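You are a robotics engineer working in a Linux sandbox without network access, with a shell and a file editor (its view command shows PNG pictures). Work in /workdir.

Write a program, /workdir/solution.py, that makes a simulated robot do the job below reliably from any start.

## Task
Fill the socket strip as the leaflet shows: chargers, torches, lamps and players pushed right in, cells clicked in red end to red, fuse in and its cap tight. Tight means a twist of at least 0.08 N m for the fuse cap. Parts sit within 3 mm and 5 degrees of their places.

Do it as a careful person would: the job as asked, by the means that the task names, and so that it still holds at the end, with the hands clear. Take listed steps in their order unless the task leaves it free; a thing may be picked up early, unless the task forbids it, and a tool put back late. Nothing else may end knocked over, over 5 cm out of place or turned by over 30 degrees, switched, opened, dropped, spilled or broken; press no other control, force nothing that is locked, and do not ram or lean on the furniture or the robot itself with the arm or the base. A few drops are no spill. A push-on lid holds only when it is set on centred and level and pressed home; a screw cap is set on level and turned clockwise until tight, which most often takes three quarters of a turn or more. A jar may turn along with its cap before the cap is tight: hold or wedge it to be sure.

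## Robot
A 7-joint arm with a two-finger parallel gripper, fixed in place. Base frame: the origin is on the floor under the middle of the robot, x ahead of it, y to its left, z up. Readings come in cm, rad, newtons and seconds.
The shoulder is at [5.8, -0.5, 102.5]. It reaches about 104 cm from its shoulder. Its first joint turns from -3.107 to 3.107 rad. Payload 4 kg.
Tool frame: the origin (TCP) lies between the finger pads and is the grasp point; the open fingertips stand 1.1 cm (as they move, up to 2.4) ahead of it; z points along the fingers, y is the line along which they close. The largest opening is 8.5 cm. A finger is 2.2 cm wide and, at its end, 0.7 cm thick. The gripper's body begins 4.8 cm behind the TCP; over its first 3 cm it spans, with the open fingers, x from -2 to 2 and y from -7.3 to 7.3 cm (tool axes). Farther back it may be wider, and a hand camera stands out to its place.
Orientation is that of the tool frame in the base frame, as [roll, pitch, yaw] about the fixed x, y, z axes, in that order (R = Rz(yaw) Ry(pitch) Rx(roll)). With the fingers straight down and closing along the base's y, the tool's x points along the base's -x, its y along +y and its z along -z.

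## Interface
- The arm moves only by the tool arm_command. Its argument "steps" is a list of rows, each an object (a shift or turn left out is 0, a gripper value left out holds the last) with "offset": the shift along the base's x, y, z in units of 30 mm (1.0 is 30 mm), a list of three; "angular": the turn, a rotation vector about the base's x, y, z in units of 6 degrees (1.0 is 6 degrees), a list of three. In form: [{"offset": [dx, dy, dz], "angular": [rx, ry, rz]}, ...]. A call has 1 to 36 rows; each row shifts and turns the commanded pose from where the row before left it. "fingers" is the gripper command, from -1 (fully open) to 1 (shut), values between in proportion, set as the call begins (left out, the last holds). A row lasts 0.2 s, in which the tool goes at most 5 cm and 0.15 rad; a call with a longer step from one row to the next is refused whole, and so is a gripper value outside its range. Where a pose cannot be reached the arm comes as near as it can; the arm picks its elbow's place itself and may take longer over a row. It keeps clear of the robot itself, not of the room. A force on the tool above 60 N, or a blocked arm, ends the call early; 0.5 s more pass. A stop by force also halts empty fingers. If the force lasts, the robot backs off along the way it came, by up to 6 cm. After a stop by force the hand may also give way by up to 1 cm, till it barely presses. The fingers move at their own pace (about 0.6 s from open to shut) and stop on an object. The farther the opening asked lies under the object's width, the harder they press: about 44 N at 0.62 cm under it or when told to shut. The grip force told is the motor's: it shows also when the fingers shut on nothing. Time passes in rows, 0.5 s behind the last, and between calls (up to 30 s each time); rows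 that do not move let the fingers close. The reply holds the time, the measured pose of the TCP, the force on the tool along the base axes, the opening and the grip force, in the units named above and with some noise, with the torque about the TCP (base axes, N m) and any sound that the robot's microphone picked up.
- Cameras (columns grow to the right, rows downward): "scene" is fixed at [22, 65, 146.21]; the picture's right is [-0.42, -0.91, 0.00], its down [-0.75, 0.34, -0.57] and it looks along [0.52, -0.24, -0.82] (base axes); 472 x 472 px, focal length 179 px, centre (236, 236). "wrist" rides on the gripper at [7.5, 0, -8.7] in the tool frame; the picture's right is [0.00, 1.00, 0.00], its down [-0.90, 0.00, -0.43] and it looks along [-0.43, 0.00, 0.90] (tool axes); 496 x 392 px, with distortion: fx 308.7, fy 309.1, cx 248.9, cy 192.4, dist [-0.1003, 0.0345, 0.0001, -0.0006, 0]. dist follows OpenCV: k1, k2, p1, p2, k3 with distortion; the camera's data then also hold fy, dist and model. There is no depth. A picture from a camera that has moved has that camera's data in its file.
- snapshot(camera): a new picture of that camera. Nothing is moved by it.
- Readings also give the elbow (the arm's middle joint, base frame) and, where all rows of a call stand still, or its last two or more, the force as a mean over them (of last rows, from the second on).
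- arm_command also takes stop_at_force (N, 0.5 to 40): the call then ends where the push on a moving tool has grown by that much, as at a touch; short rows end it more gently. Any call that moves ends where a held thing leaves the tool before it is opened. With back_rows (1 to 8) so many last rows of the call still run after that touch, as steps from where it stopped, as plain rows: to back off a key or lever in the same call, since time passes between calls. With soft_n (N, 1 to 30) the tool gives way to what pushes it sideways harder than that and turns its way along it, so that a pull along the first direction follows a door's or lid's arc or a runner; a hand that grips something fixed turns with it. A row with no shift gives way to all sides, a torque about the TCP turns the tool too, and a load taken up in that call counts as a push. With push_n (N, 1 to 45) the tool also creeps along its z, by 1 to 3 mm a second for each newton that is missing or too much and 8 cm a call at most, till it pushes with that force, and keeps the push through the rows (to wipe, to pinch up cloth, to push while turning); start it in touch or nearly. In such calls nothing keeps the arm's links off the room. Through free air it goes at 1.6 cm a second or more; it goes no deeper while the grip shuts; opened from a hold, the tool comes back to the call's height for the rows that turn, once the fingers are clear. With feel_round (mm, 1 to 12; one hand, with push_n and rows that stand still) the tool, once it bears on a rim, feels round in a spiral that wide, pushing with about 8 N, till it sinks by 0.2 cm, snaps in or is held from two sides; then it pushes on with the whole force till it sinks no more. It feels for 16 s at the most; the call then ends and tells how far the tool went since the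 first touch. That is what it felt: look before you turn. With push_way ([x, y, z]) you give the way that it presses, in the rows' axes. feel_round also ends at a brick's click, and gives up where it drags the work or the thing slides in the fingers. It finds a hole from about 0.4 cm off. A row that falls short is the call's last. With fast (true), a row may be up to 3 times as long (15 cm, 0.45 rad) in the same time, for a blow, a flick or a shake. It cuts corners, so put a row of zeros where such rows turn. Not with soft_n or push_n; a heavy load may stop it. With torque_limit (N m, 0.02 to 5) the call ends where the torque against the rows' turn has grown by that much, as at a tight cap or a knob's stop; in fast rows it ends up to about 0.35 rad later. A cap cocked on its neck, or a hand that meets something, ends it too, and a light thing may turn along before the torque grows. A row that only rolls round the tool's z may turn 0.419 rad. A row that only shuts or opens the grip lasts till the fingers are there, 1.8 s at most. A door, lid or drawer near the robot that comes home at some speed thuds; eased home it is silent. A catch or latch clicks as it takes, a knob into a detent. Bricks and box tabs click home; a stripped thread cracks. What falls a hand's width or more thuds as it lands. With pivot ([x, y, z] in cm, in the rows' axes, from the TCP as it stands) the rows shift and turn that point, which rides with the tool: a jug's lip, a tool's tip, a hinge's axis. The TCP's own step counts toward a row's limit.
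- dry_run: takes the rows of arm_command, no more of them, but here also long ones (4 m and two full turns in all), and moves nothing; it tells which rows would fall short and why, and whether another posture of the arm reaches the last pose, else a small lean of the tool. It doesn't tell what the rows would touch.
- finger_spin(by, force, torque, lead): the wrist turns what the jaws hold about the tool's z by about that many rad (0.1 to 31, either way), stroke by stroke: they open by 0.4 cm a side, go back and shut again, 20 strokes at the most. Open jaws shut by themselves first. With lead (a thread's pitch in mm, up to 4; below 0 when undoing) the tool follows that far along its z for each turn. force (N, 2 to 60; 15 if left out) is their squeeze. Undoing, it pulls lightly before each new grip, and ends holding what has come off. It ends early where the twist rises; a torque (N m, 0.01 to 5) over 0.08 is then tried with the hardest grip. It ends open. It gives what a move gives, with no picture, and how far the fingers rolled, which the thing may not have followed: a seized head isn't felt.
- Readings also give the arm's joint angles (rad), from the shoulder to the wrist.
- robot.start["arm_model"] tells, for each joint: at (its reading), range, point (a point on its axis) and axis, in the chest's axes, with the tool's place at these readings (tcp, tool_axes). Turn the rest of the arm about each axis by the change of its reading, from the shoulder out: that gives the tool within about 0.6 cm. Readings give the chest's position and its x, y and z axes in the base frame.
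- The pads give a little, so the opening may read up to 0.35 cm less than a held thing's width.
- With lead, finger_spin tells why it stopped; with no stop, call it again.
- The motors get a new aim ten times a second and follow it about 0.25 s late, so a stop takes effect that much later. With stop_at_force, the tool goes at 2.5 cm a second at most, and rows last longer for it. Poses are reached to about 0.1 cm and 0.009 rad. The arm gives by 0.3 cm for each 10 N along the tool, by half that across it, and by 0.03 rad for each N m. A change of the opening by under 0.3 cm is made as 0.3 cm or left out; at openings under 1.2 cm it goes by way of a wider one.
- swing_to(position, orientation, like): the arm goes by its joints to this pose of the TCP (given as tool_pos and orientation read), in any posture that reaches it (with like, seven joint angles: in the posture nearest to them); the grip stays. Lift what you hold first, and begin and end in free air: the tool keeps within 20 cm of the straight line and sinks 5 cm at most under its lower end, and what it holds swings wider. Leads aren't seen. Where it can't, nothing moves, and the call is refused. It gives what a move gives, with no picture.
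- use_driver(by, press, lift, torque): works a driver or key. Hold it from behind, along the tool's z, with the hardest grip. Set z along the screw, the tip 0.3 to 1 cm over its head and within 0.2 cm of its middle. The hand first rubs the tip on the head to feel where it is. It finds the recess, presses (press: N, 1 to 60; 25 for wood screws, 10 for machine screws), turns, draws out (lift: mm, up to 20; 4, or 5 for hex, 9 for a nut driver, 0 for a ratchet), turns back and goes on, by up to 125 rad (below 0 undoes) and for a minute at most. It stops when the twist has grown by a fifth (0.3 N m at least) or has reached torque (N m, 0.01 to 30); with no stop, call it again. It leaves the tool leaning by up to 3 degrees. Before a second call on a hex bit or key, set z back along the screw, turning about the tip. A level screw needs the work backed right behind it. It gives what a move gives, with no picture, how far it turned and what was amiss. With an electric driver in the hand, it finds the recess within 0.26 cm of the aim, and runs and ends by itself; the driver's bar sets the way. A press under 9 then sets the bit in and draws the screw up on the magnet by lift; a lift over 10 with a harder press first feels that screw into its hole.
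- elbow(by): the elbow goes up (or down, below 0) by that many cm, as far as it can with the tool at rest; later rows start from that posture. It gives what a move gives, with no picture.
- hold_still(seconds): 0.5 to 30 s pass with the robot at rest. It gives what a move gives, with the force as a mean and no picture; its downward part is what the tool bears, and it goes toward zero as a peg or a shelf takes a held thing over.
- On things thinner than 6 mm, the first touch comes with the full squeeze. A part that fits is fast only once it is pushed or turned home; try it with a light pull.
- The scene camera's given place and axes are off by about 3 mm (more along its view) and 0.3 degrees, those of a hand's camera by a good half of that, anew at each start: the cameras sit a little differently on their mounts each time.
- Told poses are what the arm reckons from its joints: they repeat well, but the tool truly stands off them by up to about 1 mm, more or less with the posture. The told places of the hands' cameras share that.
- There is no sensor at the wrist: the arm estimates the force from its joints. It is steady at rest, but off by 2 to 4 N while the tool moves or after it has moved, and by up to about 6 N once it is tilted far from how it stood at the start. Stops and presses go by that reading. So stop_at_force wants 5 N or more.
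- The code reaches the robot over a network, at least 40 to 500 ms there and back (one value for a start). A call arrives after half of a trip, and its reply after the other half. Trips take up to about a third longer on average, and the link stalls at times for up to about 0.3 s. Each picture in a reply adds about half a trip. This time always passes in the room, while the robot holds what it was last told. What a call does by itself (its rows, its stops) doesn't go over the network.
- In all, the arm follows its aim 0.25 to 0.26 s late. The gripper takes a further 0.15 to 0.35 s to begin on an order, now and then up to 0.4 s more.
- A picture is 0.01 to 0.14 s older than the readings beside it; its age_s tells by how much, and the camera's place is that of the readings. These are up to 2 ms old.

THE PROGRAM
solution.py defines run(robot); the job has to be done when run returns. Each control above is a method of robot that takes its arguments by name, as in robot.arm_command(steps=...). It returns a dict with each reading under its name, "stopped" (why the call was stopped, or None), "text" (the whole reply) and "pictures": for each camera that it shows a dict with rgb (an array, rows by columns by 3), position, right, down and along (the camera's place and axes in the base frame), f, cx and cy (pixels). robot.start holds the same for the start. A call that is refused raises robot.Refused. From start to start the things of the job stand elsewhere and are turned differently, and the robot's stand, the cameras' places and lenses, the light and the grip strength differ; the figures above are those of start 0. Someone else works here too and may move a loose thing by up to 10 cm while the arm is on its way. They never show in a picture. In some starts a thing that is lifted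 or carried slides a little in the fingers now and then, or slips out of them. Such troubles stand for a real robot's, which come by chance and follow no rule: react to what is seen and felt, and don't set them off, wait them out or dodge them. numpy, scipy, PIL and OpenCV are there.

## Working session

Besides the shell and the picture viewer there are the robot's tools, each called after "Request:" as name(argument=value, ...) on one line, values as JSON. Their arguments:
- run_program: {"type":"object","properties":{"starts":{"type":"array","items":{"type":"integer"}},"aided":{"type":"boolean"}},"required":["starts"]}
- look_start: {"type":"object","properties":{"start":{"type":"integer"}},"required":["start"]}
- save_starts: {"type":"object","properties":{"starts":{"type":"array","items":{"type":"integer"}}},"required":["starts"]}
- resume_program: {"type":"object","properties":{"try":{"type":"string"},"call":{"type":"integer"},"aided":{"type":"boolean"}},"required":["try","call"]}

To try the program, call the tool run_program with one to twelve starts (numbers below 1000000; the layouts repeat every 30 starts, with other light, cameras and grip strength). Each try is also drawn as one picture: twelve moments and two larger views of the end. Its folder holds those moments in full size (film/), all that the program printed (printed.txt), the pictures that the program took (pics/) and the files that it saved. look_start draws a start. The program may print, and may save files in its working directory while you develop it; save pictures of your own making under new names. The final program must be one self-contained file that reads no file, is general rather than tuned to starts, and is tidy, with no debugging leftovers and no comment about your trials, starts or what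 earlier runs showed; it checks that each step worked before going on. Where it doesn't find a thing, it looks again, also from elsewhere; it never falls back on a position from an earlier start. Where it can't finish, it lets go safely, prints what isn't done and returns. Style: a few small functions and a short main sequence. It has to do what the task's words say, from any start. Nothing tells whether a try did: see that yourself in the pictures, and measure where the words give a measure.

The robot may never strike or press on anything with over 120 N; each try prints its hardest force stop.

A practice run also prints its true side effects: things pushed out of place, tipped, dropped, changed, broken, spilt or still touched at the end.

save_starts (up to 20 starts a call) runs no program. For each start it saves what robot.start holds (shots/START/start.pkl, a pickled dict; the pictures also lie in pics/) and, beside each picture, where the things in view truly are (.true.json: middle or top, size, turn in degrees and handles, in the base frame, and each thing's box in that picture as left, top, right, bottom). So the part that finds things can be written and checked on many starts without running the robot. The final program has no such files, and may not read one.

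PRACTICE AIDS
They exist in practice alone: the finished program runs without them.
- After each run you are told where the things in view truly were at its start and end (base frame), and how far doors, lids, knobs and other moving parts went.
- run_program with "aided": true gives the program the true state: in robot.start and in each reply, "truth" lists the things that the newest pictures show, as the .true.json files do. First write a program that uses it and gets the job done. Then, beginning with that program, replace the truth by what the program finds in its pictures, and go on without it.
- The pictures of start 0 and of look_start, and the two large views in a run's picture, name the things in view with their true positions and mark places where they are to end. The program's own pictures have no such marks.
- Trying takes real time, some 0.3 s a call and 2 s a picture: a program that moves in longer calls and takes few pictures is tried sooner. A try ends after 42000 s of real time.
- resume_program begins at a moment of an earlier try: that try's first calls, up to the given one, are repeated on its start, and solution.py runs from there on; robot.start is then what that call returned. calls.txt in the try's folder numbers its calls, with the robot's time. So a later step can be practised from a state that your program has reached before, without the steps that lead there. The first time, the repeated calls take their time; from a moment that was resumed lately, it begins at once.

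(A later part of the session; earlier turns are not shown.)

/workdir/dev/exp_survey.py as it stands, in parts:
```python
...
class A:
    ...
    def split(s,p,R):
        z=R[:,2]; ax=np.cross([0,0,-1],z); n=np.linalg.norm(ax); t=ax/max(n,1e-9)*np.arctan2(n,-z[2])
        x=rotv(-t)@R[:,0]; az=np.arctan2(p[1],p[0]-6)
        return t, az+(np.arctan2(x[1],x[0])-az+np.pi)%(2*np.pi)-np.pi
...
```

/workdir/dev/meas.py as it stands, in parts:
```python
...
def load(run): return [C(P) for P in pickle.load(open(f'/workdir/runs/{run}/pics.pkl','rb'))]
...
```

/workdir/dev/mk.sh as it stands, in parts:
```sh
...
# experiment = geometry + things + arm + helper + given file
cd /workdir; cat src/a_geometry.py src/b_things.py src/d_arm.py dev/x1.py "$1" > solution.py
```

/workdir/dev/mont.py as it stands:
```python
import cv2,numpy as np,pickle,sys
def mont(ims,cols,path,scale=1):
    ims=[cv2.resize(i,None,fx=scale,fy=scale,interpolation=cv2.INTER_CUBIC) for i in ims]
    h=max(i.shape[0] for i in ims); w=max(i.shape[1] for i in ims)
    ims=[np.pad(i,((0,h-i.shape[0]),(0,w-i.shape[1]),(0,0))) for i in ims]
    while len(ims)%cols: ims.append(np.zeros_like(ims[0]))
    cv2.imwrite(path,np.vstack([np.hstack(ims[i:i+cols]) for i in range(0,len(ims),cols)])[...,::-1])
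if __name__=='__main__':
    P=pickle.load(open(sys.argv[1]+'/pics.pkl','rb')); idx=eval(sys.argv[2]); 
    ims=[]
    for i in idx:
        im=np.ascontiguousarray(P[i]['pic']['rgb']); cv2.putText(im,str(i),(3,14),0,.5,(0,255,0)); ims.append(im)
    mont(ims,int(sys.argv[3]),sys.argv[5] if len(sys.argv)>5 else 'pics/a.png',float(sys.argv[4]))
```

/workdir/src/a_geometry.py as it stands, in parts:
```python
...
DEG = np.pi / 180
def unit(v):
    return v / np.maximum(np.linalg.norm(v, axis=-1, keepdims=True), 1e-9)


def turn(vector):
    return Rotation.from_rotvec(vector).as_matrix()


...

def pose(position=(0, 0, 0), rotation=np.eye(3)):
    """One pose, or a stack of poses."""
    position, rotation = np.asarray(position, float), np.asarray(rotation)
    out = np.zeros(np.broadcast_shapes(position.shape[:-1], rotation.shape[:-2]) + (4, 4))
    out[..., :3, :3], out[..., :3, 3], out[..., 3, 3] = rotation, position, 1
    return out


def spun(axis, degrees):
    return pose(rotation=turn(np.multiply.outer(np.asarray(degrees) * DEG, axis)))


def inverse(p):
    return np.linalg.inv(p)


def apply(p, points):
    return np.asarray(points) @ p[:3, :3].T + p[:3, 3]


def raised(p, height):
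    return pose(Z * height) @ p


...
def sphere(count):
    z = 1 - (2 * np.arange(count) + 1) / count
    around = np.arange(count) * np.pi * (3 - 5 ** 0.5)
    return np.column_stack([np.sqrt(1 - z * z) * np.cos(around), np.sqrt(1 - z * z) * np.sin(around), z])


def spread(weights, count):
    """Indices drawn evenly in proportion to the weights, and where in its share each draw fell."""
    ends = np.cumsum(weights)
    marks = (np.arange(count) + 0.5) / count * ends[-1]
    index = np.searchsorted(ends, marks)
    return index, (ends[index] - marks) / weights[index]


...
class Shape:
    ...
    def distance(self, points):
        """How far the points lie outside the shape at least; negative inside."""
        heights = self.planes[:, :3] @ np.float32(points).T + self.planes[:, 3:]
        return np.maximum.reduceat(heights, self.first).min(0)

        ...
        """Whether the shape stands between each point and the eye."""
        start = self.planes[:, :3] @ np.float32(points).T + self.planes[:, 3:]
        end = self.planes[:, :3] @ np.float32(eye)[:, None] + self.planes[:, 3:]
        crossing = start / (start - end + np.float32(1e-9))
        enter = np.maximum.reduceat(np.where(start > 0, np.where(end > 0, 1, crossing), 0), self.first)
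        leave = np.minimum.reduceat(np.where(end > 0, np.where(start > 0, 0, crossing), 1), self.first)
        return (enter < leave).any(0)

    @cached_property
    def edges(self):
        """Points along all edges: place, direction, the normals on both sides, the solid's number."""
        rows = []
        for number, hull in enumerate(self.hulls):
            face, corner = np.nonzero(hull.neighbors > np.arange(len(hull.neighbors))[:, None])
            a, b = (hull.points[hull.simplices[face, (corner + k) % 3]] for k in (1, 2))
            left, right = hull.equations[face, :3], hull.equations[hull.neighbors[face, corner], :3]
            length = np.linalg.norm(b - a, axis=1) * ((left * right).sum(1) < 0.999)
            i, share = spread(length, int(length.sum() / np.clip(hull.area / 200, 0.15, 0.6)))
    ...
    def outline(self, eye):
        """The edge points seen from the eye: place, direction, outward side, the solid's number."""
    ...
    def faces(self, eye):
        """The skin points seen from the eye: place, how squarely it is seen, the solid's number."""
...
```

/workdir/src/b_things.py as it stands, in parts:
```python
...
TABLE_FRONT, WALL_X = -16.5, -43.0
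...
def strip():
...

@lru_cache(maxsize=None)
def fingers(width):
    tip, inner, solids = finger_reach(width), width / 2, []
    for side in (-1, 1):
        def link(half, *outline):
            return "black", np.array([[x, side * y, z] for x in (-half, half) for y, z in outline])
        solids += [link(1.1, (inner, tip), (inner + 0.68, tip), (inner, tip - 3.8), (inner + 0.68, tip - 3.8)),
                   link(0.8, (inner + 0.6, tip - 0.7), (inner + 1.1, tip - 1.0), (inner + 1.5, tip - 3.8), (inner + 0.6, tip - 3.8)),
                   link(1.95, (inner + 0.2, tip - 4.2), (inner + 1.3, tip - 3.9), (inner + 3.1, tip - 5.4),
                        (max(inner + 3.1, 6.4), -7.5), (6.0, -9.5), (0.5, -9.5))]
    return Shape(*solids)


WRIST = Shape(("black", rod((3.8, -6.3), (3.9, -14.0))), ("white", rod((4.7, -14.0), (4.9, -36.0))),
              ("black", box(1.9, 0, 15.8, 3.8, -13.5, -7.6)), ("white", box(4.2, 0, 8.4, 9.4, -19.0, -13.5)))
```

Request:
run_program(starts=[1], aided=true)

```text
start 1: the program ran to its end; ended at 65 s after 14 calls; force stops 0; side effects: none; picture: runs/016_start1/film.png
truly, at the start (base frame, cm): fuse middle [62.9, 11.3, 75.1], turned -45.0 degrees; black usb charger middle [51.7, 34.5, 76.7], turned -45.0 degrees; red usb torch middle [36.0, 38.2, 77.1], turned -45.0 degrees; green usb lamp middle [25.4, 48.8, 77.7], turned -45.0 degrees; teal cell charger middle [66.4, 19.9, 76.9], turned -45.0 degrees; rechargeable cell middle [53.9, 23.5, 74.9], turned -45.0 degrees; rechargeable cell middle [50.7, 20.3, 74.9], turned 135.0 degrees; white usb charger middle [37.0, 49.2, 76.7], turned -45.0 degrees; blue usb player middle [39.6, 34.7, 76.9], turned -45.0 degrees; yellow usb torch middle [23.7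, 44.7, 73.8], turned 117.0 degrees; purple cell charger middle [44.3, 41.9, 76.9], turned -45.0 degrees; rechargeable cell middle [59.8, 17.4, 74.9], turned 135.0 degrees; rechargeable cell middle [56.8, 14.4, 74.9], turned -45.0 degrees; grey usb charger middle [59.1, 27.2, 76.7], turned -45.0 degrees; pink usb player middle [43.1, 31.1, 76.9], turned -45.0 degrees; orange usb lamp middle [32.5, 41.7, 77.7], turned -45.0 degrees
truly, at the end (base frame, cm): fuse middle [62.9, 11.3, 75.1], turned -45.0 degrees; black usb charger middle [57.9, 28.4, 76.7], turned -45.0 degrees; red usb torch middle [36.0, 38.2, 77.1], turned -45.0 degrees; green usb lamp middle [25.4, 48.8, 77.7], turned -45.0 degrees; teal cell charger middle [66.4, 19.9, 76.9], turned -45.0 degrees; rechargeable cell middle [53.9, 23.5, 74.9], turned -45.0 degrees; rechargeable cell middle [50.7, 20.3, 74.9], turned 135.0 degrees; white usb charger middle [37.0, 49.2, 76.7], turned -45.0 degrees; blue usb player middle [39.6, 34.7, 76.9], turned -45.0 degrees; yellow usb torch middle [23.7, 44.7, 73.8], turned 117.0 degrees; purple cell charger middle [44.3, 41.9, 76.9], turned -45.0 degrees; rechargeable cell middle [59.8, 17.4, 74.9], turned 135.0 degrees; rechargeable cell middle [56.8, 14.4, 74.9], turned -45.0 degrees; grey usb charger middle [61.6, 24.8, 76.7], turned -45.0 degrees; pink usb player middle [43.1, 31.1, 76.9], turned -45.0 degrees; orange usb lamp middle [32.5, 41.7, 77.7], turned -45.0 degrees
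grip t 1.5 [-34.15 -30.53  33.8 ]  F [0.0, 0.1, 0.0] T 0.0 w 0.0 40.0  
swing t 11.5 [-4.94e+00 -1.00e-02  1.80e+01] err [ 0.06 -0.01  0.  ] [-0.2  0.1  0.1] F [0.4, 1.9, 0.3] T 0.1 w 0.0 40.2  
   dq [ 0.    0.    0.01 -0.   -0.01  0.01  0.01] slack 0.87
move t 13.2 [-4.8   0.04  6.46] err [-0.    0.04  0.03] [-0.2  0.1  0.2] F [1.7, -0.1, -0.9] T 0.0 w 0.0 39.4  
swing t 14.8 [5.   0.06 6.43] err [-0.    0.06  0.  ] [-0.2  0.2  0.1] F [0.6, 1.5, -1.0] T 0.07 w 0.0 40.2  
   dq [ 0.    0.    0.01 -0.01 -0.02  0.01  0.02] slack 1.06
up t 16.7 [ 4.98 -0.05 20.  ] err [-0.02 -0.05  0.  ] [-0.1  0.1  0.1] F [1.0, 0.9, -2.6] T -0.02 w 0.0 40.0  
   TRUE black usb charger [8.77 0.06 3.7 ] -45.0 0
swing t 19.8 [-20.01  -8.01  16.4 ] err [-0.01 -0.01 -0.03] [-0.1 -0.   0.2] F [0.8, 2.3, 0.2] T 0.05 w 0.0 39.9  
   dq [ 0.01  0.    0.02 -0.   -0.01  0.    0.02] slack 0.99
swing t 23.4 [30.04 -8.04 16.39] err [ 0.04 -0.04 -0.04] [-0.2  0.2  0.1] F [-0.4, 0.7, -0.4] T 0.06 w 0.0 40.1  
   dq [ 0.01  0.    0.02 -0.01 -0.02  0.01  0.02] slack 0.78
swing t 33.0 [30.04 -8.01 16.44] err [ 0.04 -0.01  0.01] [ 0.1 -0.1  0. ] F [0.7, 1.1, -1.4] T 0.15 w 0.0 40.1  
   dq [-0.   -0.   -0.01  0.    0.   -0.   -0.  ] slack 0.78
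swing t 41.1 [30.   -7.96 16.44] err [0.   0.04 0.01] [0.2 0.1 0.1] F [-1.1, -0.1, -0.4] T -0.01 w 0.0 39.9  
   dq [ 0.01 -0.    0.03  0.   -0.03 -0.    0.02] slack 0.78
swing t 49.6 [4.000e-02 2.000e-02 2.196e+01] err [ 0.04  0.02 -0.04] [-0.2  0.1  0. ] F [0.0, 1.0, -1.7] T 0.19 w 0.0 40.0  
   dq [-0.03  0.01 -0.07 -0.01  0.05 -0.02 -0.02] slack 0.23
swing t 63.3 [ 0.03  0.03 22.01] err [0.03 0.03 0.01] [-0.1  0.   0.2] F [1.7, -1.2, -1.3] T -0.3 w 0.0 40.2  
   dq [ 0.02 -0.    0.04  0.   -0.02 -0.02  0.02] slack 0.52
swing t 64.5 [4.000e-02 2.000e-02 2.201e+01] err [0.04 0.02 0.01] [-0.1  0.   0.2] F [1.7, -1.2, -1.3] T -0.31 w 0.0 40.1  
   dq [ 0.02 -0.    0.04  0.   -0.02 -0.02  0.02] slack 0.52
refused it found no way there; nothing moved
```

```bash
cd /workdir; cut -c1-200 runs/016_start1/printed.txt
```

```text
grip t 1.5 [-34.15 -30.53  33.8 ]  F [0.0, 0.1, 0.0] T 0.0 w 0.0 40.0  
swing t 11.5 [-4.94e+00 -1.00e-02  1.80e+01] err [ 0.06 -0.01  0.  ] [-0.2  0.1  0.1] F [0.4, 1.9, 0.3] T 0.1 w 0.0 40.2  
   dq [ 0.    0.    0.01 -0.   -0.01  0.01  0.01] slack 0.87
move t 13.2 [-4.8   0.04  6.46] err [-0.    0.04  0.03] [-0.2  0.1  0.2] F [1.7, -0.1, -0.9] T 0.0 w 0.0 39.4  
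swing t 14.8 [5.   0.06 6.43] err [-0.    0.06  0.  ] [-0.2  0.2  0.1] F [0.6, 1.5, -1.0] T 0.07 w 0.0 40.2  
   dq [ 0.    0.    0.01 -0.01 -0.02  0.01  0.02] slack 1.06
up t 16.7 [ 4.98 -0.05 20.  ] err [-0.02 -0.05  0.  ] [-0.1  0.1  0.1] F [1.0, 0.9, -2.6] T -0.02 w 0.0 40.0  
   TRUE black usb charger [8.77 0.06 3.7 ] -45.0 0
swing t 19.8 [-20.01  -8.01  16.4 ] err [-0.01 -0.01 -0.03] [-0.1 -0.   0.2] F [0.8, 2.3, 0.2] T 0.05 w 0.0 39.9  
   dq [ 0.01  0.    0.02 -0.   -0.01  0.    0.02] slack 0.99
swing t 23.4 [30.04 -8.04 16.39] err [ 0.04 -0.04 -0.04] [-0.2  0.2  0.1] F [-0.4, 0.7, -0.4] T 0.06 w 0.0 40.1  
   dq [ 0.01  0.    0.02 -0.01 -0.02  0.01  0.02] slack 0.78
swing t 33.0 [30.04 -8.01 16.44] err [ 0.04 -0.01  0.01] [ 0.1 -0.1  0. ] F [0.7, 1.1, -1.4] T 0.15 w 0.0 40.1  
   dq [-0.   -0.   -0.01  0.    0.   -0.   -0.  ] slack 0.78
swing t 41.1 [30.   -7.96 16.44] err [0.   0.04 0.01] [0.2 0.1 0.1] F [-1.1, -0.1, -0.4] T -0.01 w 0.0 39.9  
   dq [ 0.01 -0.    0.03  0.   -0.03 -0.    0.02] slack 0.78
swing t 49.6 [4.000e-02 2.000e-02 2.196e+01] err [ 0.04  0.02 -0.04] [-0.2  0.1  0. ] F [0.0, 1.0, -1.7] T 0.19 w 0.0 40.0  
   dq [-0.03  0.01 -0.07 -0.01  0.05 -0.02 -0.02] slack 0.23
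swing t 63.3 [ 0.03  0.03 22.01] err [0.03 0.03 0.01] [-0.1  0.   0.2] F [1.7, -1.2, -1.3] T -0.3 w 0.0 40.2  
   dq [ 0.02 -0.    0.04  0.   -0.02 -0.02  0.02] slack 0.52
swing t 64.5 [4.000e-02 2.000e-02 2.201e+01] err [0.04 0.02 0.01] [-0.1  0.   0.2] F [1.7, -1.2, -1.3] T -0.31 w 0.0 40.1  
   dq [ 0.02 -0.    0.04  0.   -0.02 -0.02  0.02] slack 0.52
refused it found no way there; nothing moved
```

```bash
cd /workdir
cd dev; python - <<'E'
import pickle,numpy as np,cv2
D=pickle.load(open('cols.pkl','rb')); tiles=[]
for k,v in D.items():
    f=np.log(v+.04); F=np.c_[f.mean(1),f[:,0]-f[:,1],f[:,1]-f[:,2]]
    im=np.full((260,260,3),255,np.uint8)
    for L in (-2,-1,0): cv2.line(im,(int((L+2.5)*85),0),(int((L+2.5)*85),260),(200,200,200))
    c=np.median(F,0)
    for j,col,y0 in ((1,(255,0,0),65),(2,(0,0,255),195)):
        cv2.line(im,(0,y0),(260,y0),(200,200,200))
        for d in (-.2,.2): cv2.line(im,(0,int(y0+d*130)),(260,int(y0+d*130)),(230,230,230))
        for x in F[::max(1,len(F)//1500)]: cv2.circle(im,(int((x[0]+2.5)*85),int(y0-(x[j]-c[j])*130)),0,col)
        cv2.putText(im,'%.2f'%c[j],(2,y0-3),0,.4,(0,120,0))
    cv2.putText(im,k,(2,12),0,.5,(0,0,0)); cv2.rectangle(im,(0,0),(259,259),(0,0,0)); tiles.append(im)
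from mont import mont; mont(tiles,7,'../pics/a.png')
E
```

```text
(no output)
```

View /workdir/pics/a.png

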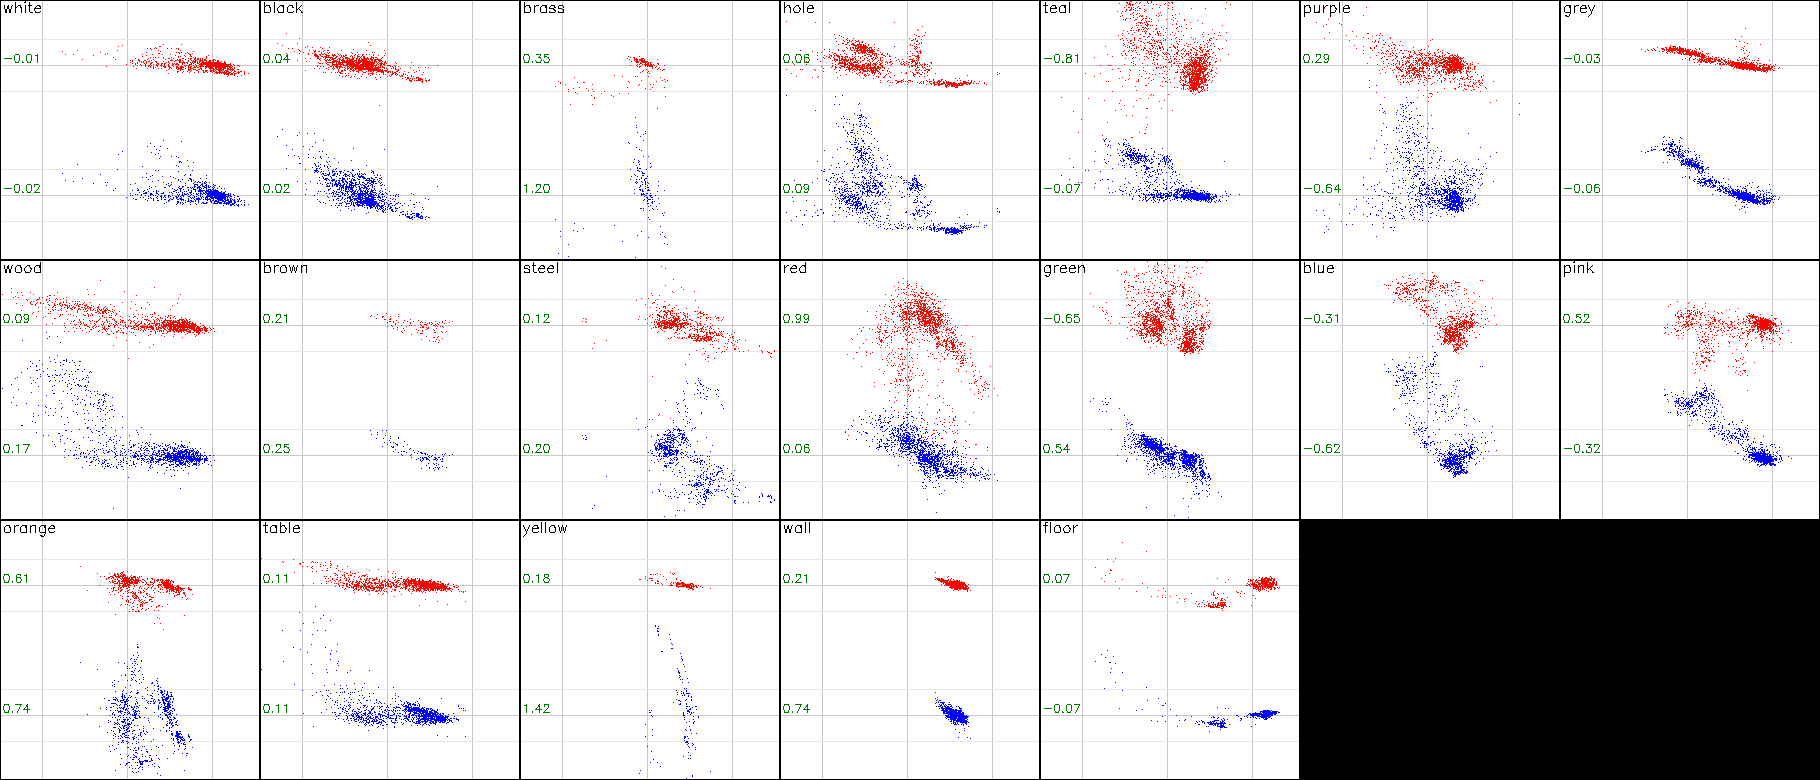

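```bash
cd /workdir; python - <<'E'
import re
s=open('src/a_geometry.py').read()
s=s.replace('''    @cached_property
    def edges(self):''','''    @lru_cache(maxsize=None)
    def surface(self, spacing):
        """Points all over the outside, about this far apart."""
        rows = []
        for hull in self.hulls:
            for a, b, c in hull.points[hull.simplices]:
                count = int(1.4 * max(np.linalg.norm(side) for side in (b - a, c - a, c - b)) / spacing) + 1
                i, j = np.triu_indices(count + 1)
                rows.append(a + (np.outer(i, b - a) + np.outer(count - j, c - a)) / count)
        points = np.vstack([self.corners, *rows])
        points = points[np.unique(np.round(points / spacing), axis=0, return_index=True)[1]]
        return points[self.distance(points) > -0.02]

    @cached_property
    def edges(self):''')
s=s.replace('''def raised(p, height):''','''def nudged(poses, centre, change):
    """The poses shifted by change[:3] and turned by change[3:] about their own point 'centre'."""
    rotation = turn(change[..., 3:].reshape(-1, 3)).reshape(change.shape[:-1] + (3, 3)) @ poses[..., :3, :3]
    return pose(poses[..., :3, 3] + (poses[..., :3, :3] - rotation) @ centre + change[..., :3], rotation)


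def swing_angle(a, b):
    """The angle in degrees between the orientations of poses."""
    return np.degrees(np.arccos(np.clip(((a[..., :3, :3] * b[..., :3, :3]).sum((-1, -2)) - 1) / 2, -1, 1)))


def raised(p, height):''')
s=s.replace('''def apply(p, points):
    return np.asarray(points) @ p[:3, :3].T + p[:3, 3]''','''def apply(p, points):
    """The points moved by a pose, or by each pose of a stack."""
    points = np.asarray(points)
    return points @ np.swapaxes(p[..., :3, :3], -1, -2) + (p[..., :3, 3] if points.ndim == 1 else p[..., None, :3, 3])''')
open('src/a_geometry.py','w').write(s)
E
cat > src/c_vision.py <<'E'


# ---------------------------------------------------------------- the height map

MAP_CORNER, MAP_SIZE, MAP_STEP = np.array([-50.0, -22.0]), (1050, 540), 0.1


def map_cells(points):
    cells = ((points[..., :2] - np.float32(MAP_CORNER)) / MAP_STEP + 0.5).astype(np.int32)
    return np.clip(cells[..., 0], 0, MAP_SIZE[0] - 1), np.clip(cells[..., 1], 0, MAP_SIZE[1] - 1)


def pile(heights, shape, at, tones=None):
    """Raises the height map to the top of the shape; notes in 'tones' how bright it is from above."""
    for (colour, corners), planes in zip(shape.solids, np.split(shape.planes @ inverse(at), shape.first[1:])):
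        i, j = map_cells(apply(at, corners))
        patch = np.s_[i.min():i.max() + 1, j.min():j.max() + 1]
        x, y = (np.float32(np.mgrid[patch]).T * MAP_STEP + MAP_CORNER).T
        top, bottom = np.full(x.shape, np.inf), np.full(x.shape, -np.inf)
        for a, b, c, d in planes:
            level = -(a * x + b * y + d) / np.copysign(max(abs(c), 1e-4), c)
            np.minimum(top, level, out=top) if not np.signbit(c) else np.maximum(bottom, level, out=bottom)
        higher = (top > bottom) & (top > heights[patch])
        heights[patch][higher] = top[higher]
        if tones is not None:
            tones[patch][higher] = COLOURS[colour][0][0]
    return heights


def padded(heights, margin):
    size = 2 * int(round(margin / MAP_STEP)) + 1
    return cv2.dilate(heights, cv2.getStructuringElement(cv2.MORPH_ELLIPSE, (size, size))) + margin


def in_sight(points, eye, heights):
    """Whether the line from each point to the eye stays over the height map."""
    line = points[..., None, :] + unit(eye - points)[..., None, :] * np.geomspace(0.3, 12, 20)[:, None]
    return (line[..., 2] + 0.1 > heights[map_cells(line)]).all(-1)


# ---------------------------------------------------------------- seeing

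# A colour runs from its lit to its shaded tint, with a spread. A tint is (brightness, red over green,
# green over blue), in logarithms and relative to the white of the strip.
COLOURS = {
    "white": ((0.15, -0.02, -0.04), (-0.6, 0.06, 0.15), 0.05), "grey": ((-0.3, -0.04, -0.08), (-1.15, 0.08, 0.22), 0.05),
    "black": ((-1.0, -0.04, -0.08), (-1.9, 0.12, 0.22), 0.06), "hole": ((-1.15, 0.0, 0.0), (-2.2, 0.16, 0.3), 0.1),
    "steel": ((0.1, -0.06, -0.12), (-0.85, 0.15, 0.25), 0.09), "brass": ((-0.45, 0.2, 0.95), (-1.4, 0.33, 1.05), 0.16),
    "brown": ((-0.45, 0.2, 0.22), (-1.4, 0.3, 0.45), 0.06), "wood": ((-0.2, 0.08, 0.15), (-1.6, 0.16, 0.35), 0.06),
    "teal": ((-0.6, -0.88, -0.09), (-1.45, -0.5, 0.2), 0.14), "purple": ((-0.6, 0.26, -0.68), (-1.35, 0.34, -0.3), 0.1),
    "red": ((-0.45, 0.88, -0.03), (-1.25, 1.0, 0.25), 0.13), "green": ((-0.7, -0.75, 0.5), (-1.35, -0.5, 0.7), 0.13),
    "blue": ((-0.55, -0.35, -0.68), (-1.2, -0.12, -0.2), 0.1), "pink": ((-0.1, 0.52, -0.34), (-1.05, 0.53, 0.06), 0.09),
    "orange": ((-0.4, 0.57, 0.72), (-1.15, 0.63, 0.78), 0.11), "yellow": ((-0.3, 0.16, 1.35), (-1.0, 0.23, 1.45), 0.15),
    "table": ((-0.4, 0.1, 0.08), (-1.8, 0.16, 0.2), 0.05), "wall": ((-0.35, 0.2, 0.7), (-1.0, 0.25, 0.85), 0.07)}
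TINT_CORNER, TINT_STEP, TINT_SIZE = np.array([-2.8, -1.3, -1.1]), np.array([0.1, 0.03, 0.05]), (36, 92, 64)
DIRECTIONS = sphere(260)
SKIN_POINTS, EDGE_POINTS, BORDER = 64, 72, 24


def colour_table():
    """For each colour and each tint: how sure it is that the tint is this colour and not the background."""
    tints, likeness = np.indices(TINT_SIZE).reshape(3, -1).T * TINT_STEP + TINT_CORNER, {}
    for name, (lit, shaded, scatter) in COLOURS.items():
        scale = np.array([0.25, scatter, 1.7 * scatter])
        offset, run = (tints - lit) / scale, np.subtract(shaded, lit) / scale
        offset -= np.outer(np.clip(offset @ run / (run @ run), 0, 1), run)
        likeness[name] = (1 + (offset ** 2).sum(1) / 8) ** -5
    background = 0.03 + 0.7 * likeness["table"] + 0.4 * likeness["wood"] + 0.5 * likeness["wall"]
    return np.float32([own / (own + background) for own in likeness.values()])


COLOUR_TABLE = colour_table()


def colour_numbers(shape):
    return np.array([list(COLOURS).index(colour) for colour, _ in shape.solids])


class View:
    """A picture without its lens distortion. Its camera's 'pose' is in the bench frame."""

    def __init__(self, picture):
        rows, columns = picture["rgb"].shape[:2]
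        lens = np.array([[picture["f"], 0, picture["cx"]], [0, picture.get("fy", picture["f"]), picture["cy"]], [0, 0, 1]])
        self.lens = lens + np.outer([BORDER, BORDER, 0], Z)
        x, y = cv2.initUndistortRectifyMap(lens, np.array(picture.get("dist", [0] * 5), float), None, self.lens,
                                           (columns + 2 * BORDER, rows + 2 * BORDER), cv2.CV_32FC1)
        self.rgb = cv2.remap(np.float32(picture["rgb"]), x, y, cv2.INTER_CUBIC, borderMode=cv2.BORDER_REPLICATE).clip(0)
        self.free = np.uint8((x > 2) & (y > 2) & (x < columns - 3) & (y < rows - 3))
        self.free[[0, -1]] = self.free[:, [0, -1]] = 0
        axes = np.column_stack([picture["right"], picture["down"], picture["along"]])
        self.pose = self.told = pose(picture["position"], Rotation.from_matrix(axes).as_matrix())

    def balance(self, white):
        logs = np.log(cv2.GaussianBlur(self.rgb, (0, 0), 0.6) / np.float32(white) + 0.04)
        tints = logs @ np.float32([[1 / 3, 1, 0], [1 / 3, -1, 1], [1 / 3, 0, -1]])
        cells = np.round((tints - TINT_CORNER) / TINT_STEP).astype(int)
        self.codes = np.ravel_multi_index(np.moveaxis(cells, -1, 0), TINT_SIZE, mode="clip").astype(np.int32)
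        self.tints = tints * np.float32([1, 1, 0.7])
        self.roots = np.sqrt(self.rgb / np.float32(white))

    def cover(self, shape, at, margin):
        """Marks what the shape hides, and a margin of pixels round it, as not free."""
        for solid in (apply(inverse(self.pose) @ at, points) for _, points in shape.solids):
            rays = (solid / np.maximum(solid[:, 2:], 0.5)) @ self.lens.T
            rim = cv2.convexHull(np.int32(rays[:, :2].round()))
            cv2.fillConvexPoly(self.free, rim, 0)
            cv2.polylines(self.free, [rim], True, 0, 2 * margin)

    def project(self, points):
        rays = apply(np.float32(self.lens @ inverse(self.pose)[:3]), points)
        return rays[..., :2] / np.maximum(rays[..., 2:], 1e-3)

    def pixels(self, spots):
        """Indices into the flattened picture; spots outside it fall on its rim, which is never free."""
        rows, columns = self.free.shape
        return (np.clip(spots[..., 1] + 0.5, 0, rows - 1).astype(np.int32) * columns
                + np.clip(spots[..., 0] + 0.5, 0, columns - 1).astype(np.int32))

    def shows(self, points):
        return self.free.take(self.pixels(self.project(points))) > 0


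@lru_cache(maxsize=None)
def template(shape, direction):
    """What the shape shows from one of the DIRECTIONS: skin and edge points, the edges' sides, the colours."""
    eye = shape.middle + DIRECTIONS[direction] * 25
    skin, facing, skin_solid = shape.faces(eye)
    edge, _, side, edge_solid = shape.outline(eye)
    i, j = spread(facing, SKIN_POINTS)[0], spread(np.ones(len(edge)), EDGE_POINTS)[0]
    sides = np.vstack([0 * skin[i], -side[j], side[j]])
    colours = colour_numbers(shape)[np.concatenate([skin_solid[i], edge_solid[j]])]
    return np.float32(np.vstack([skin[i], edge[j], edge[j]])), np.float32(sides), colours


def agreement(shape, poses, views, step=0.13, heights=None):
    """From 0 to 1 for each pose: the shape's colours are where they should be, and change across its edges."""
    sums, counts, edges = np.zeros((2, len(poses))), np.zeros((2, len(poses))), np.s_[:, SKIN_POINTS:]
    for view in views:
        eyes = np.einsum("nji,nj->ni", poses[:, :3, :3], view.pose[:3, 3] - poses[:, :3, 3]) - shape.middle
        used, which = np.unique((np.float32(eyes) @ np.float32(DIRECTIONS.T)).argmax(1), return_inverse=True)
        points, sides, colours = (np.array(column) for column in zip(*(template(shape, d) for d in used)))
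        points = apply(np.float32(poses), (points + step * sides)[which])
        pixels = view.pixels(view.project(points))
        inner, outer = pixels[:, :-EDGE_POINTS], pixels[:, -EDGE_POINTS:]
        match = COLOUR_TABLE[colours[which], view.codes.take(inner)]
        tints = view.tints.reshape(-1, 3)
        contrast = tints.take(inner[edges], 0) - tints.take(outer, 0)
        contrast = np.einsum("nmk,nmk->nm", contrast, contrast)
        match[edges] = (0.25 + 0.75 * match[edges]) * contrast / (contrast + 0.04)
        weight = view.free.take(inner) * (20 / np.linalg.norm(eyes, axis=1, keepdims=True))
        if heights is not None:
            weight *= in_sight(points[:, :-EDGE_POINTS], view.pose[:3, 3], heights)
        sums += np.add.reduceat(match * weight, [0, SKIN_POINTS], axis=1).T
        counts += np.add.reduceat(weight, [0, SKIN_POINTS], axis=1).T
    return np.sqrt(((sums + 2) / (counts + 10)).prod(0))


def edge_misses(shape, at, view, reach, heights):
    """The shape's edges against the nearest edges in the picture: for each point its place, the pixels
    that it should move, and the pixels that it moves by for each cm along the bench's axes."""
    eye = view.pose[:3, 3]
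    points, along, side, solid = shape.outline(apply(inverse(at), eye))
    points, along, side = apply(at, points), along @ at[:3, :3].T, side @ at[:3, :3].T
    spots = view.project(points)
    across = unit(view.project(points + 0.01 * along) - spots)[:, ::-1] * [1, -1]
    gain = np.stack([((view.project(points + 0.01 * axis) - spots) * across).sum(1) * 100 for axis in (X, Y, Z)], 1)
    outward = np.sign((gain * side).sum(1, keepdims=True))
    steps = np.arange(-reach - 2, reach + 2.01, 0.25)
    lines = np.float32(spots[:, None] + (across * outward)[:, None] * steps[:, None])
    pixels = view.pixels(lines)
    keep = view.free.take(pixels).all(1) & (True if heights is None else in_sight(points, eye, heights))
    if not keep.any():
        return np.zeros((0, 3)), np.zeros(0), np.zeros((0, 3))
    profile = cv2.remap(view.roots, lines[keep], None, cv2.INTER_CUBIC)
    slope = np.linalg.norm(profile[:, 4:] - profile[:, :-4], axis=2)
    before, here, after = slope[:, 5:-7], slope[:, 6:-6], slope[:, 7:-5]
    own = COLOUR_TABLE[colour_numbers(shape)[solid[keep], None], view.codes.take(pixels[keep])]
    polarity = 0.3 + own[:, :-16] * (1 - 0.5 * own[:, 16:])
    merit = ((here >= before) & (here >= after) & (here > 0.025)) * np.minimum(here, 0.15) * polarity
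    best = np.arange(len(merit)), (merit * np.exp(-0.5 * (steps[8:-8] / reach) ** 2)).argmax(1)
    bend = np.maximum(2 * here[best] - before[best] - after[best], 1e-6)
    misses = steps[8:-8][best[1]] + 0.125 * (after[best] - before[best]) / bend
    found = merit[best] > 0
    return points[keep][found], misses[found], (gain * outward)[keep][found]


def twist_rows(points, gain, centre):
    return np.hstack([gain, np.cross(points - centre, gain)])


def robust_solve(rows, misses, scale, stiffness, drift):
    """The change that fits most of the misses, held back by a prior from which we have already drifted."""
    change = np.zeros(rows.shape[1])
    for width in (3 * scale, 2 * scale, scale, scale, scale):
        weighted = rows.T / (1 + ((misses - rows @ change) / width) ** 2) ** 2 / (1 + scale ** 2)
        change = np.linalg.solve(weighted @ rows + stiffness, weighted @ misses - stiffness @ drift)
    return change


def leeway(shift, degrees, axes=np.eye(3)):
    """The stiffness of a prior that leaves so much play along and about the axes."""
    both = np.kron(np.eye(2), axes)
    return both @ np.diag(np.concatenate([np.ones(3) * shift, np.ones(3) * degrees * DEG]) ** -2.0) @ both.T


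def refine(shape, at, views, stiffness, heights=None, reaches=(4, 3, 2, 1.5)):
    """The pose nearby at which the shape's edges lie on those in the pictures."""
    drift = np.zeros(6)
    for reach in reaches:
        points, misses, gain = map(np.concatenate, zip(*(edge_misses(shape, at, v, reach, heights) for v in views)))
        change = robust_solve(twist_rows(points, gain, apply(at, shape.middle)), misses, 0.4 * reach, stiffness, drift)
        at, drift = nudged(at, shape.middle, change), drift + change
    return at


def distinct(shape, poses, scores, count, apart):
    """The best of the poses, no two of them with all corners nearer to each other than 'apart'."""
    probes, chosen, scores = apply(poses, shape.middle + np.diag(np.ptp(shape.corners, axis=0) / 2)), [], scores.copy()
    while len(chosen) < count and scores.max() > 0:
        chosen.append(scores.argmax())
        scores[np.linalg.norm(probes - probes[chosen[-1]], axis=2).max(1) < apart] = 0
    return poses[chosen]


def climb(shape, poses, views, play, rng, axes=np.eye(3)):
    """Moves each pose by shrinking random steps to where it agrees best with the pictures."""
    blur = min(0.35, 0.3 * np.ptp(shape.corners, axis=0).min())
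    for share in np.geomspace(1, 0.2, 8):
        changes = rng.normal(size=(len(poses), 40, 6)) * play * share @ np.kron(np.eye(2), axes.T)
        changes[:, 0] = 0
        tries = nudged(poses[:, None], shape.middle, changes).reshape(-1, 4, 4)
        scores = agreement(shape, tries, views, max(0.13, blur * share ** 0.6)).reshape(len(poses), -1)
        weights = np.exp((scores - scores.max(1, keepdims=True)) / (0.3 * scores.std(1, keepdims=True) + 1e-6))
        poses = nudged(poses, shape.middle, np.einsum("nm,nmk->nk", weights / weights.sum(1, keepdims=True), changes))
    return poses


def coloured_spots(colour, size, views, heights, count):
    """Places over the height map round which all views show the colour."""
    grid = np.float32(np.moveaxis(np.mgrid[WALL_X:50:0.7, TABLE_FRONT:19:0.7, 0.8:12:1.2], 0, -1))
    total, seen = np.zeros(grid.shape[:3]), np.full(grid.shape[:3], 0.3)
    for view in views:
        match = COLOUR_TABLE[list(COLOURS).index(colour)].take(view.codes)
        blur = 0.3 * size * view.lens[0, 0] / view.pose[2, 3]
        match = cv2.GaussianBlur(match, (0, 0), blur) - 0.6 * cv2.GaussianBlur(match, (0, 0), 2.5 * blur)
        pixels = view.pixels(view.project(grid))
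        total += match.take(pixels) * view.free.take(pixels)
        seen += view.free.take(pixels)
    over = grid[..., 2] - padded(heights, 0.3)[map_cells(grid)]
    scores, spots = total / seen * ((over > 0) & (over < 7)), []
    while len(spots) < count and scores.max() > 0.06:
        spots.append(grid[np.unravel_index(scores.argmax(), scores.shape)])
        scores[np.linalg.norm(grid[..., :2] - spots[-1][:2], axis=-1) < 1 + 0.7 * size] = 0
    return spots


def search(kind, spots, views, heights, rng):
    """The resting pose near one of the spots that agrees best with the pictures, and its agreement."""
    shape, seeds, ground = kind.shape, [], padded(heights, 0.5)
    for spot in spots:
        near = sorted((v for v in views if v.shows(spot)), key=lambda v: np.linalg.norm(v.pose[:3, 3] - spot))[:3]
        poses = spun(Z, rng.uniform(0, 360, 1500)) @ kind.rests[rng.integers(len(kind.rests), size=1500)]
        poses[:, :2, 3] += spot[:2] - apply(poses, kind.anchor)[:, :2] + rng.normal(size=(1500, 2)) * (0.2 + 0.15 * kind.size)
        poses[:, 2, 3] += rng.uniform(0, 1.2, 1500) + rng.choice([0, 0, max(ground[map_cells(spot)] - 1.2, 0)], 1500)
        middles = apply(poses, shape.middle)
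        scores = agreement(shape, poses, near, 0.35) * (middles[:, 2] > heights[map_cells(middles)])
        seeds.append((scores.max(), distinct(shape, poses, scores, 10, 0.5 * shape.radius), near))
    results = [(0.0, None)]
    for first, poses, near in sorted(seeds, key=lambda seed: -seed[0])[:3]:
        if len(poses) and first > 0.6 * results[0][0]:
            poses = climb(shape, poses, near, np.array([0.4, 0.4, 0.4, 0.16, 0.16, 0.2]), rng)
            for at in distinct(shape, poses, agreement(shape, poses, near, heights=heights), 3, 0.5):
                at = refine(shape, at, near, leeway(0.3, 8), heights)
                results.append((agreement(shape, at[None], near, heights=heights)[0], at))
            results.sort(key=lambda result: -result[0])
    return results[0]
E
python - <<'E'
import json,numpy as np,pickle,glob
for s in range(30):
    t=json.load(open(f'/workdir/shots/{s}/pics/000_scene.true.json'))['things']+json.load(open(f'/workdir/shots/{s}/pics/000_wrist.true.json'))['things']
    pk=[x for x in t if 'pink' in x['name']][0]; a=np.radians(pk['yaw']); u=np.array([np.cos(a),np.sin(a)]); v=np.array([-u[1],u[0]])
    o=np.array(pk['centre'][:2])+3.6*u+8.5*v
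    if s<10: t+=[x for p in pickle.load(open(f'/workdir/runs/007_start{s}/pics.pkl','rb')) for x in p['truth']]
    L=[x for x in t if x['name']=='leaflet']; H=[x for x in t if 'hanger' in x['name']]
    f=lambda x:np.round([(np.array(x['centre'][:2])-o)@u,(np.array(x['centre'][:2])-o)@v],1).tolist()
    if L or H: print(s,[(f(x),x['yaw']-pk['yaw'],x['size'],x['tilt']) for x in L[:1]],sorted({(*f(x),x['yaw']-pk['yaw'],*x['size']) for x in H})[:2])
E
```

```text
1 [([-0.6, 29.3], -9.0, [42.0, 19.3, 26.5], 0)] []
8 [([-5.9, 33.9], 7.0, [42.0, 19.3, 26.5], 0)] []
```

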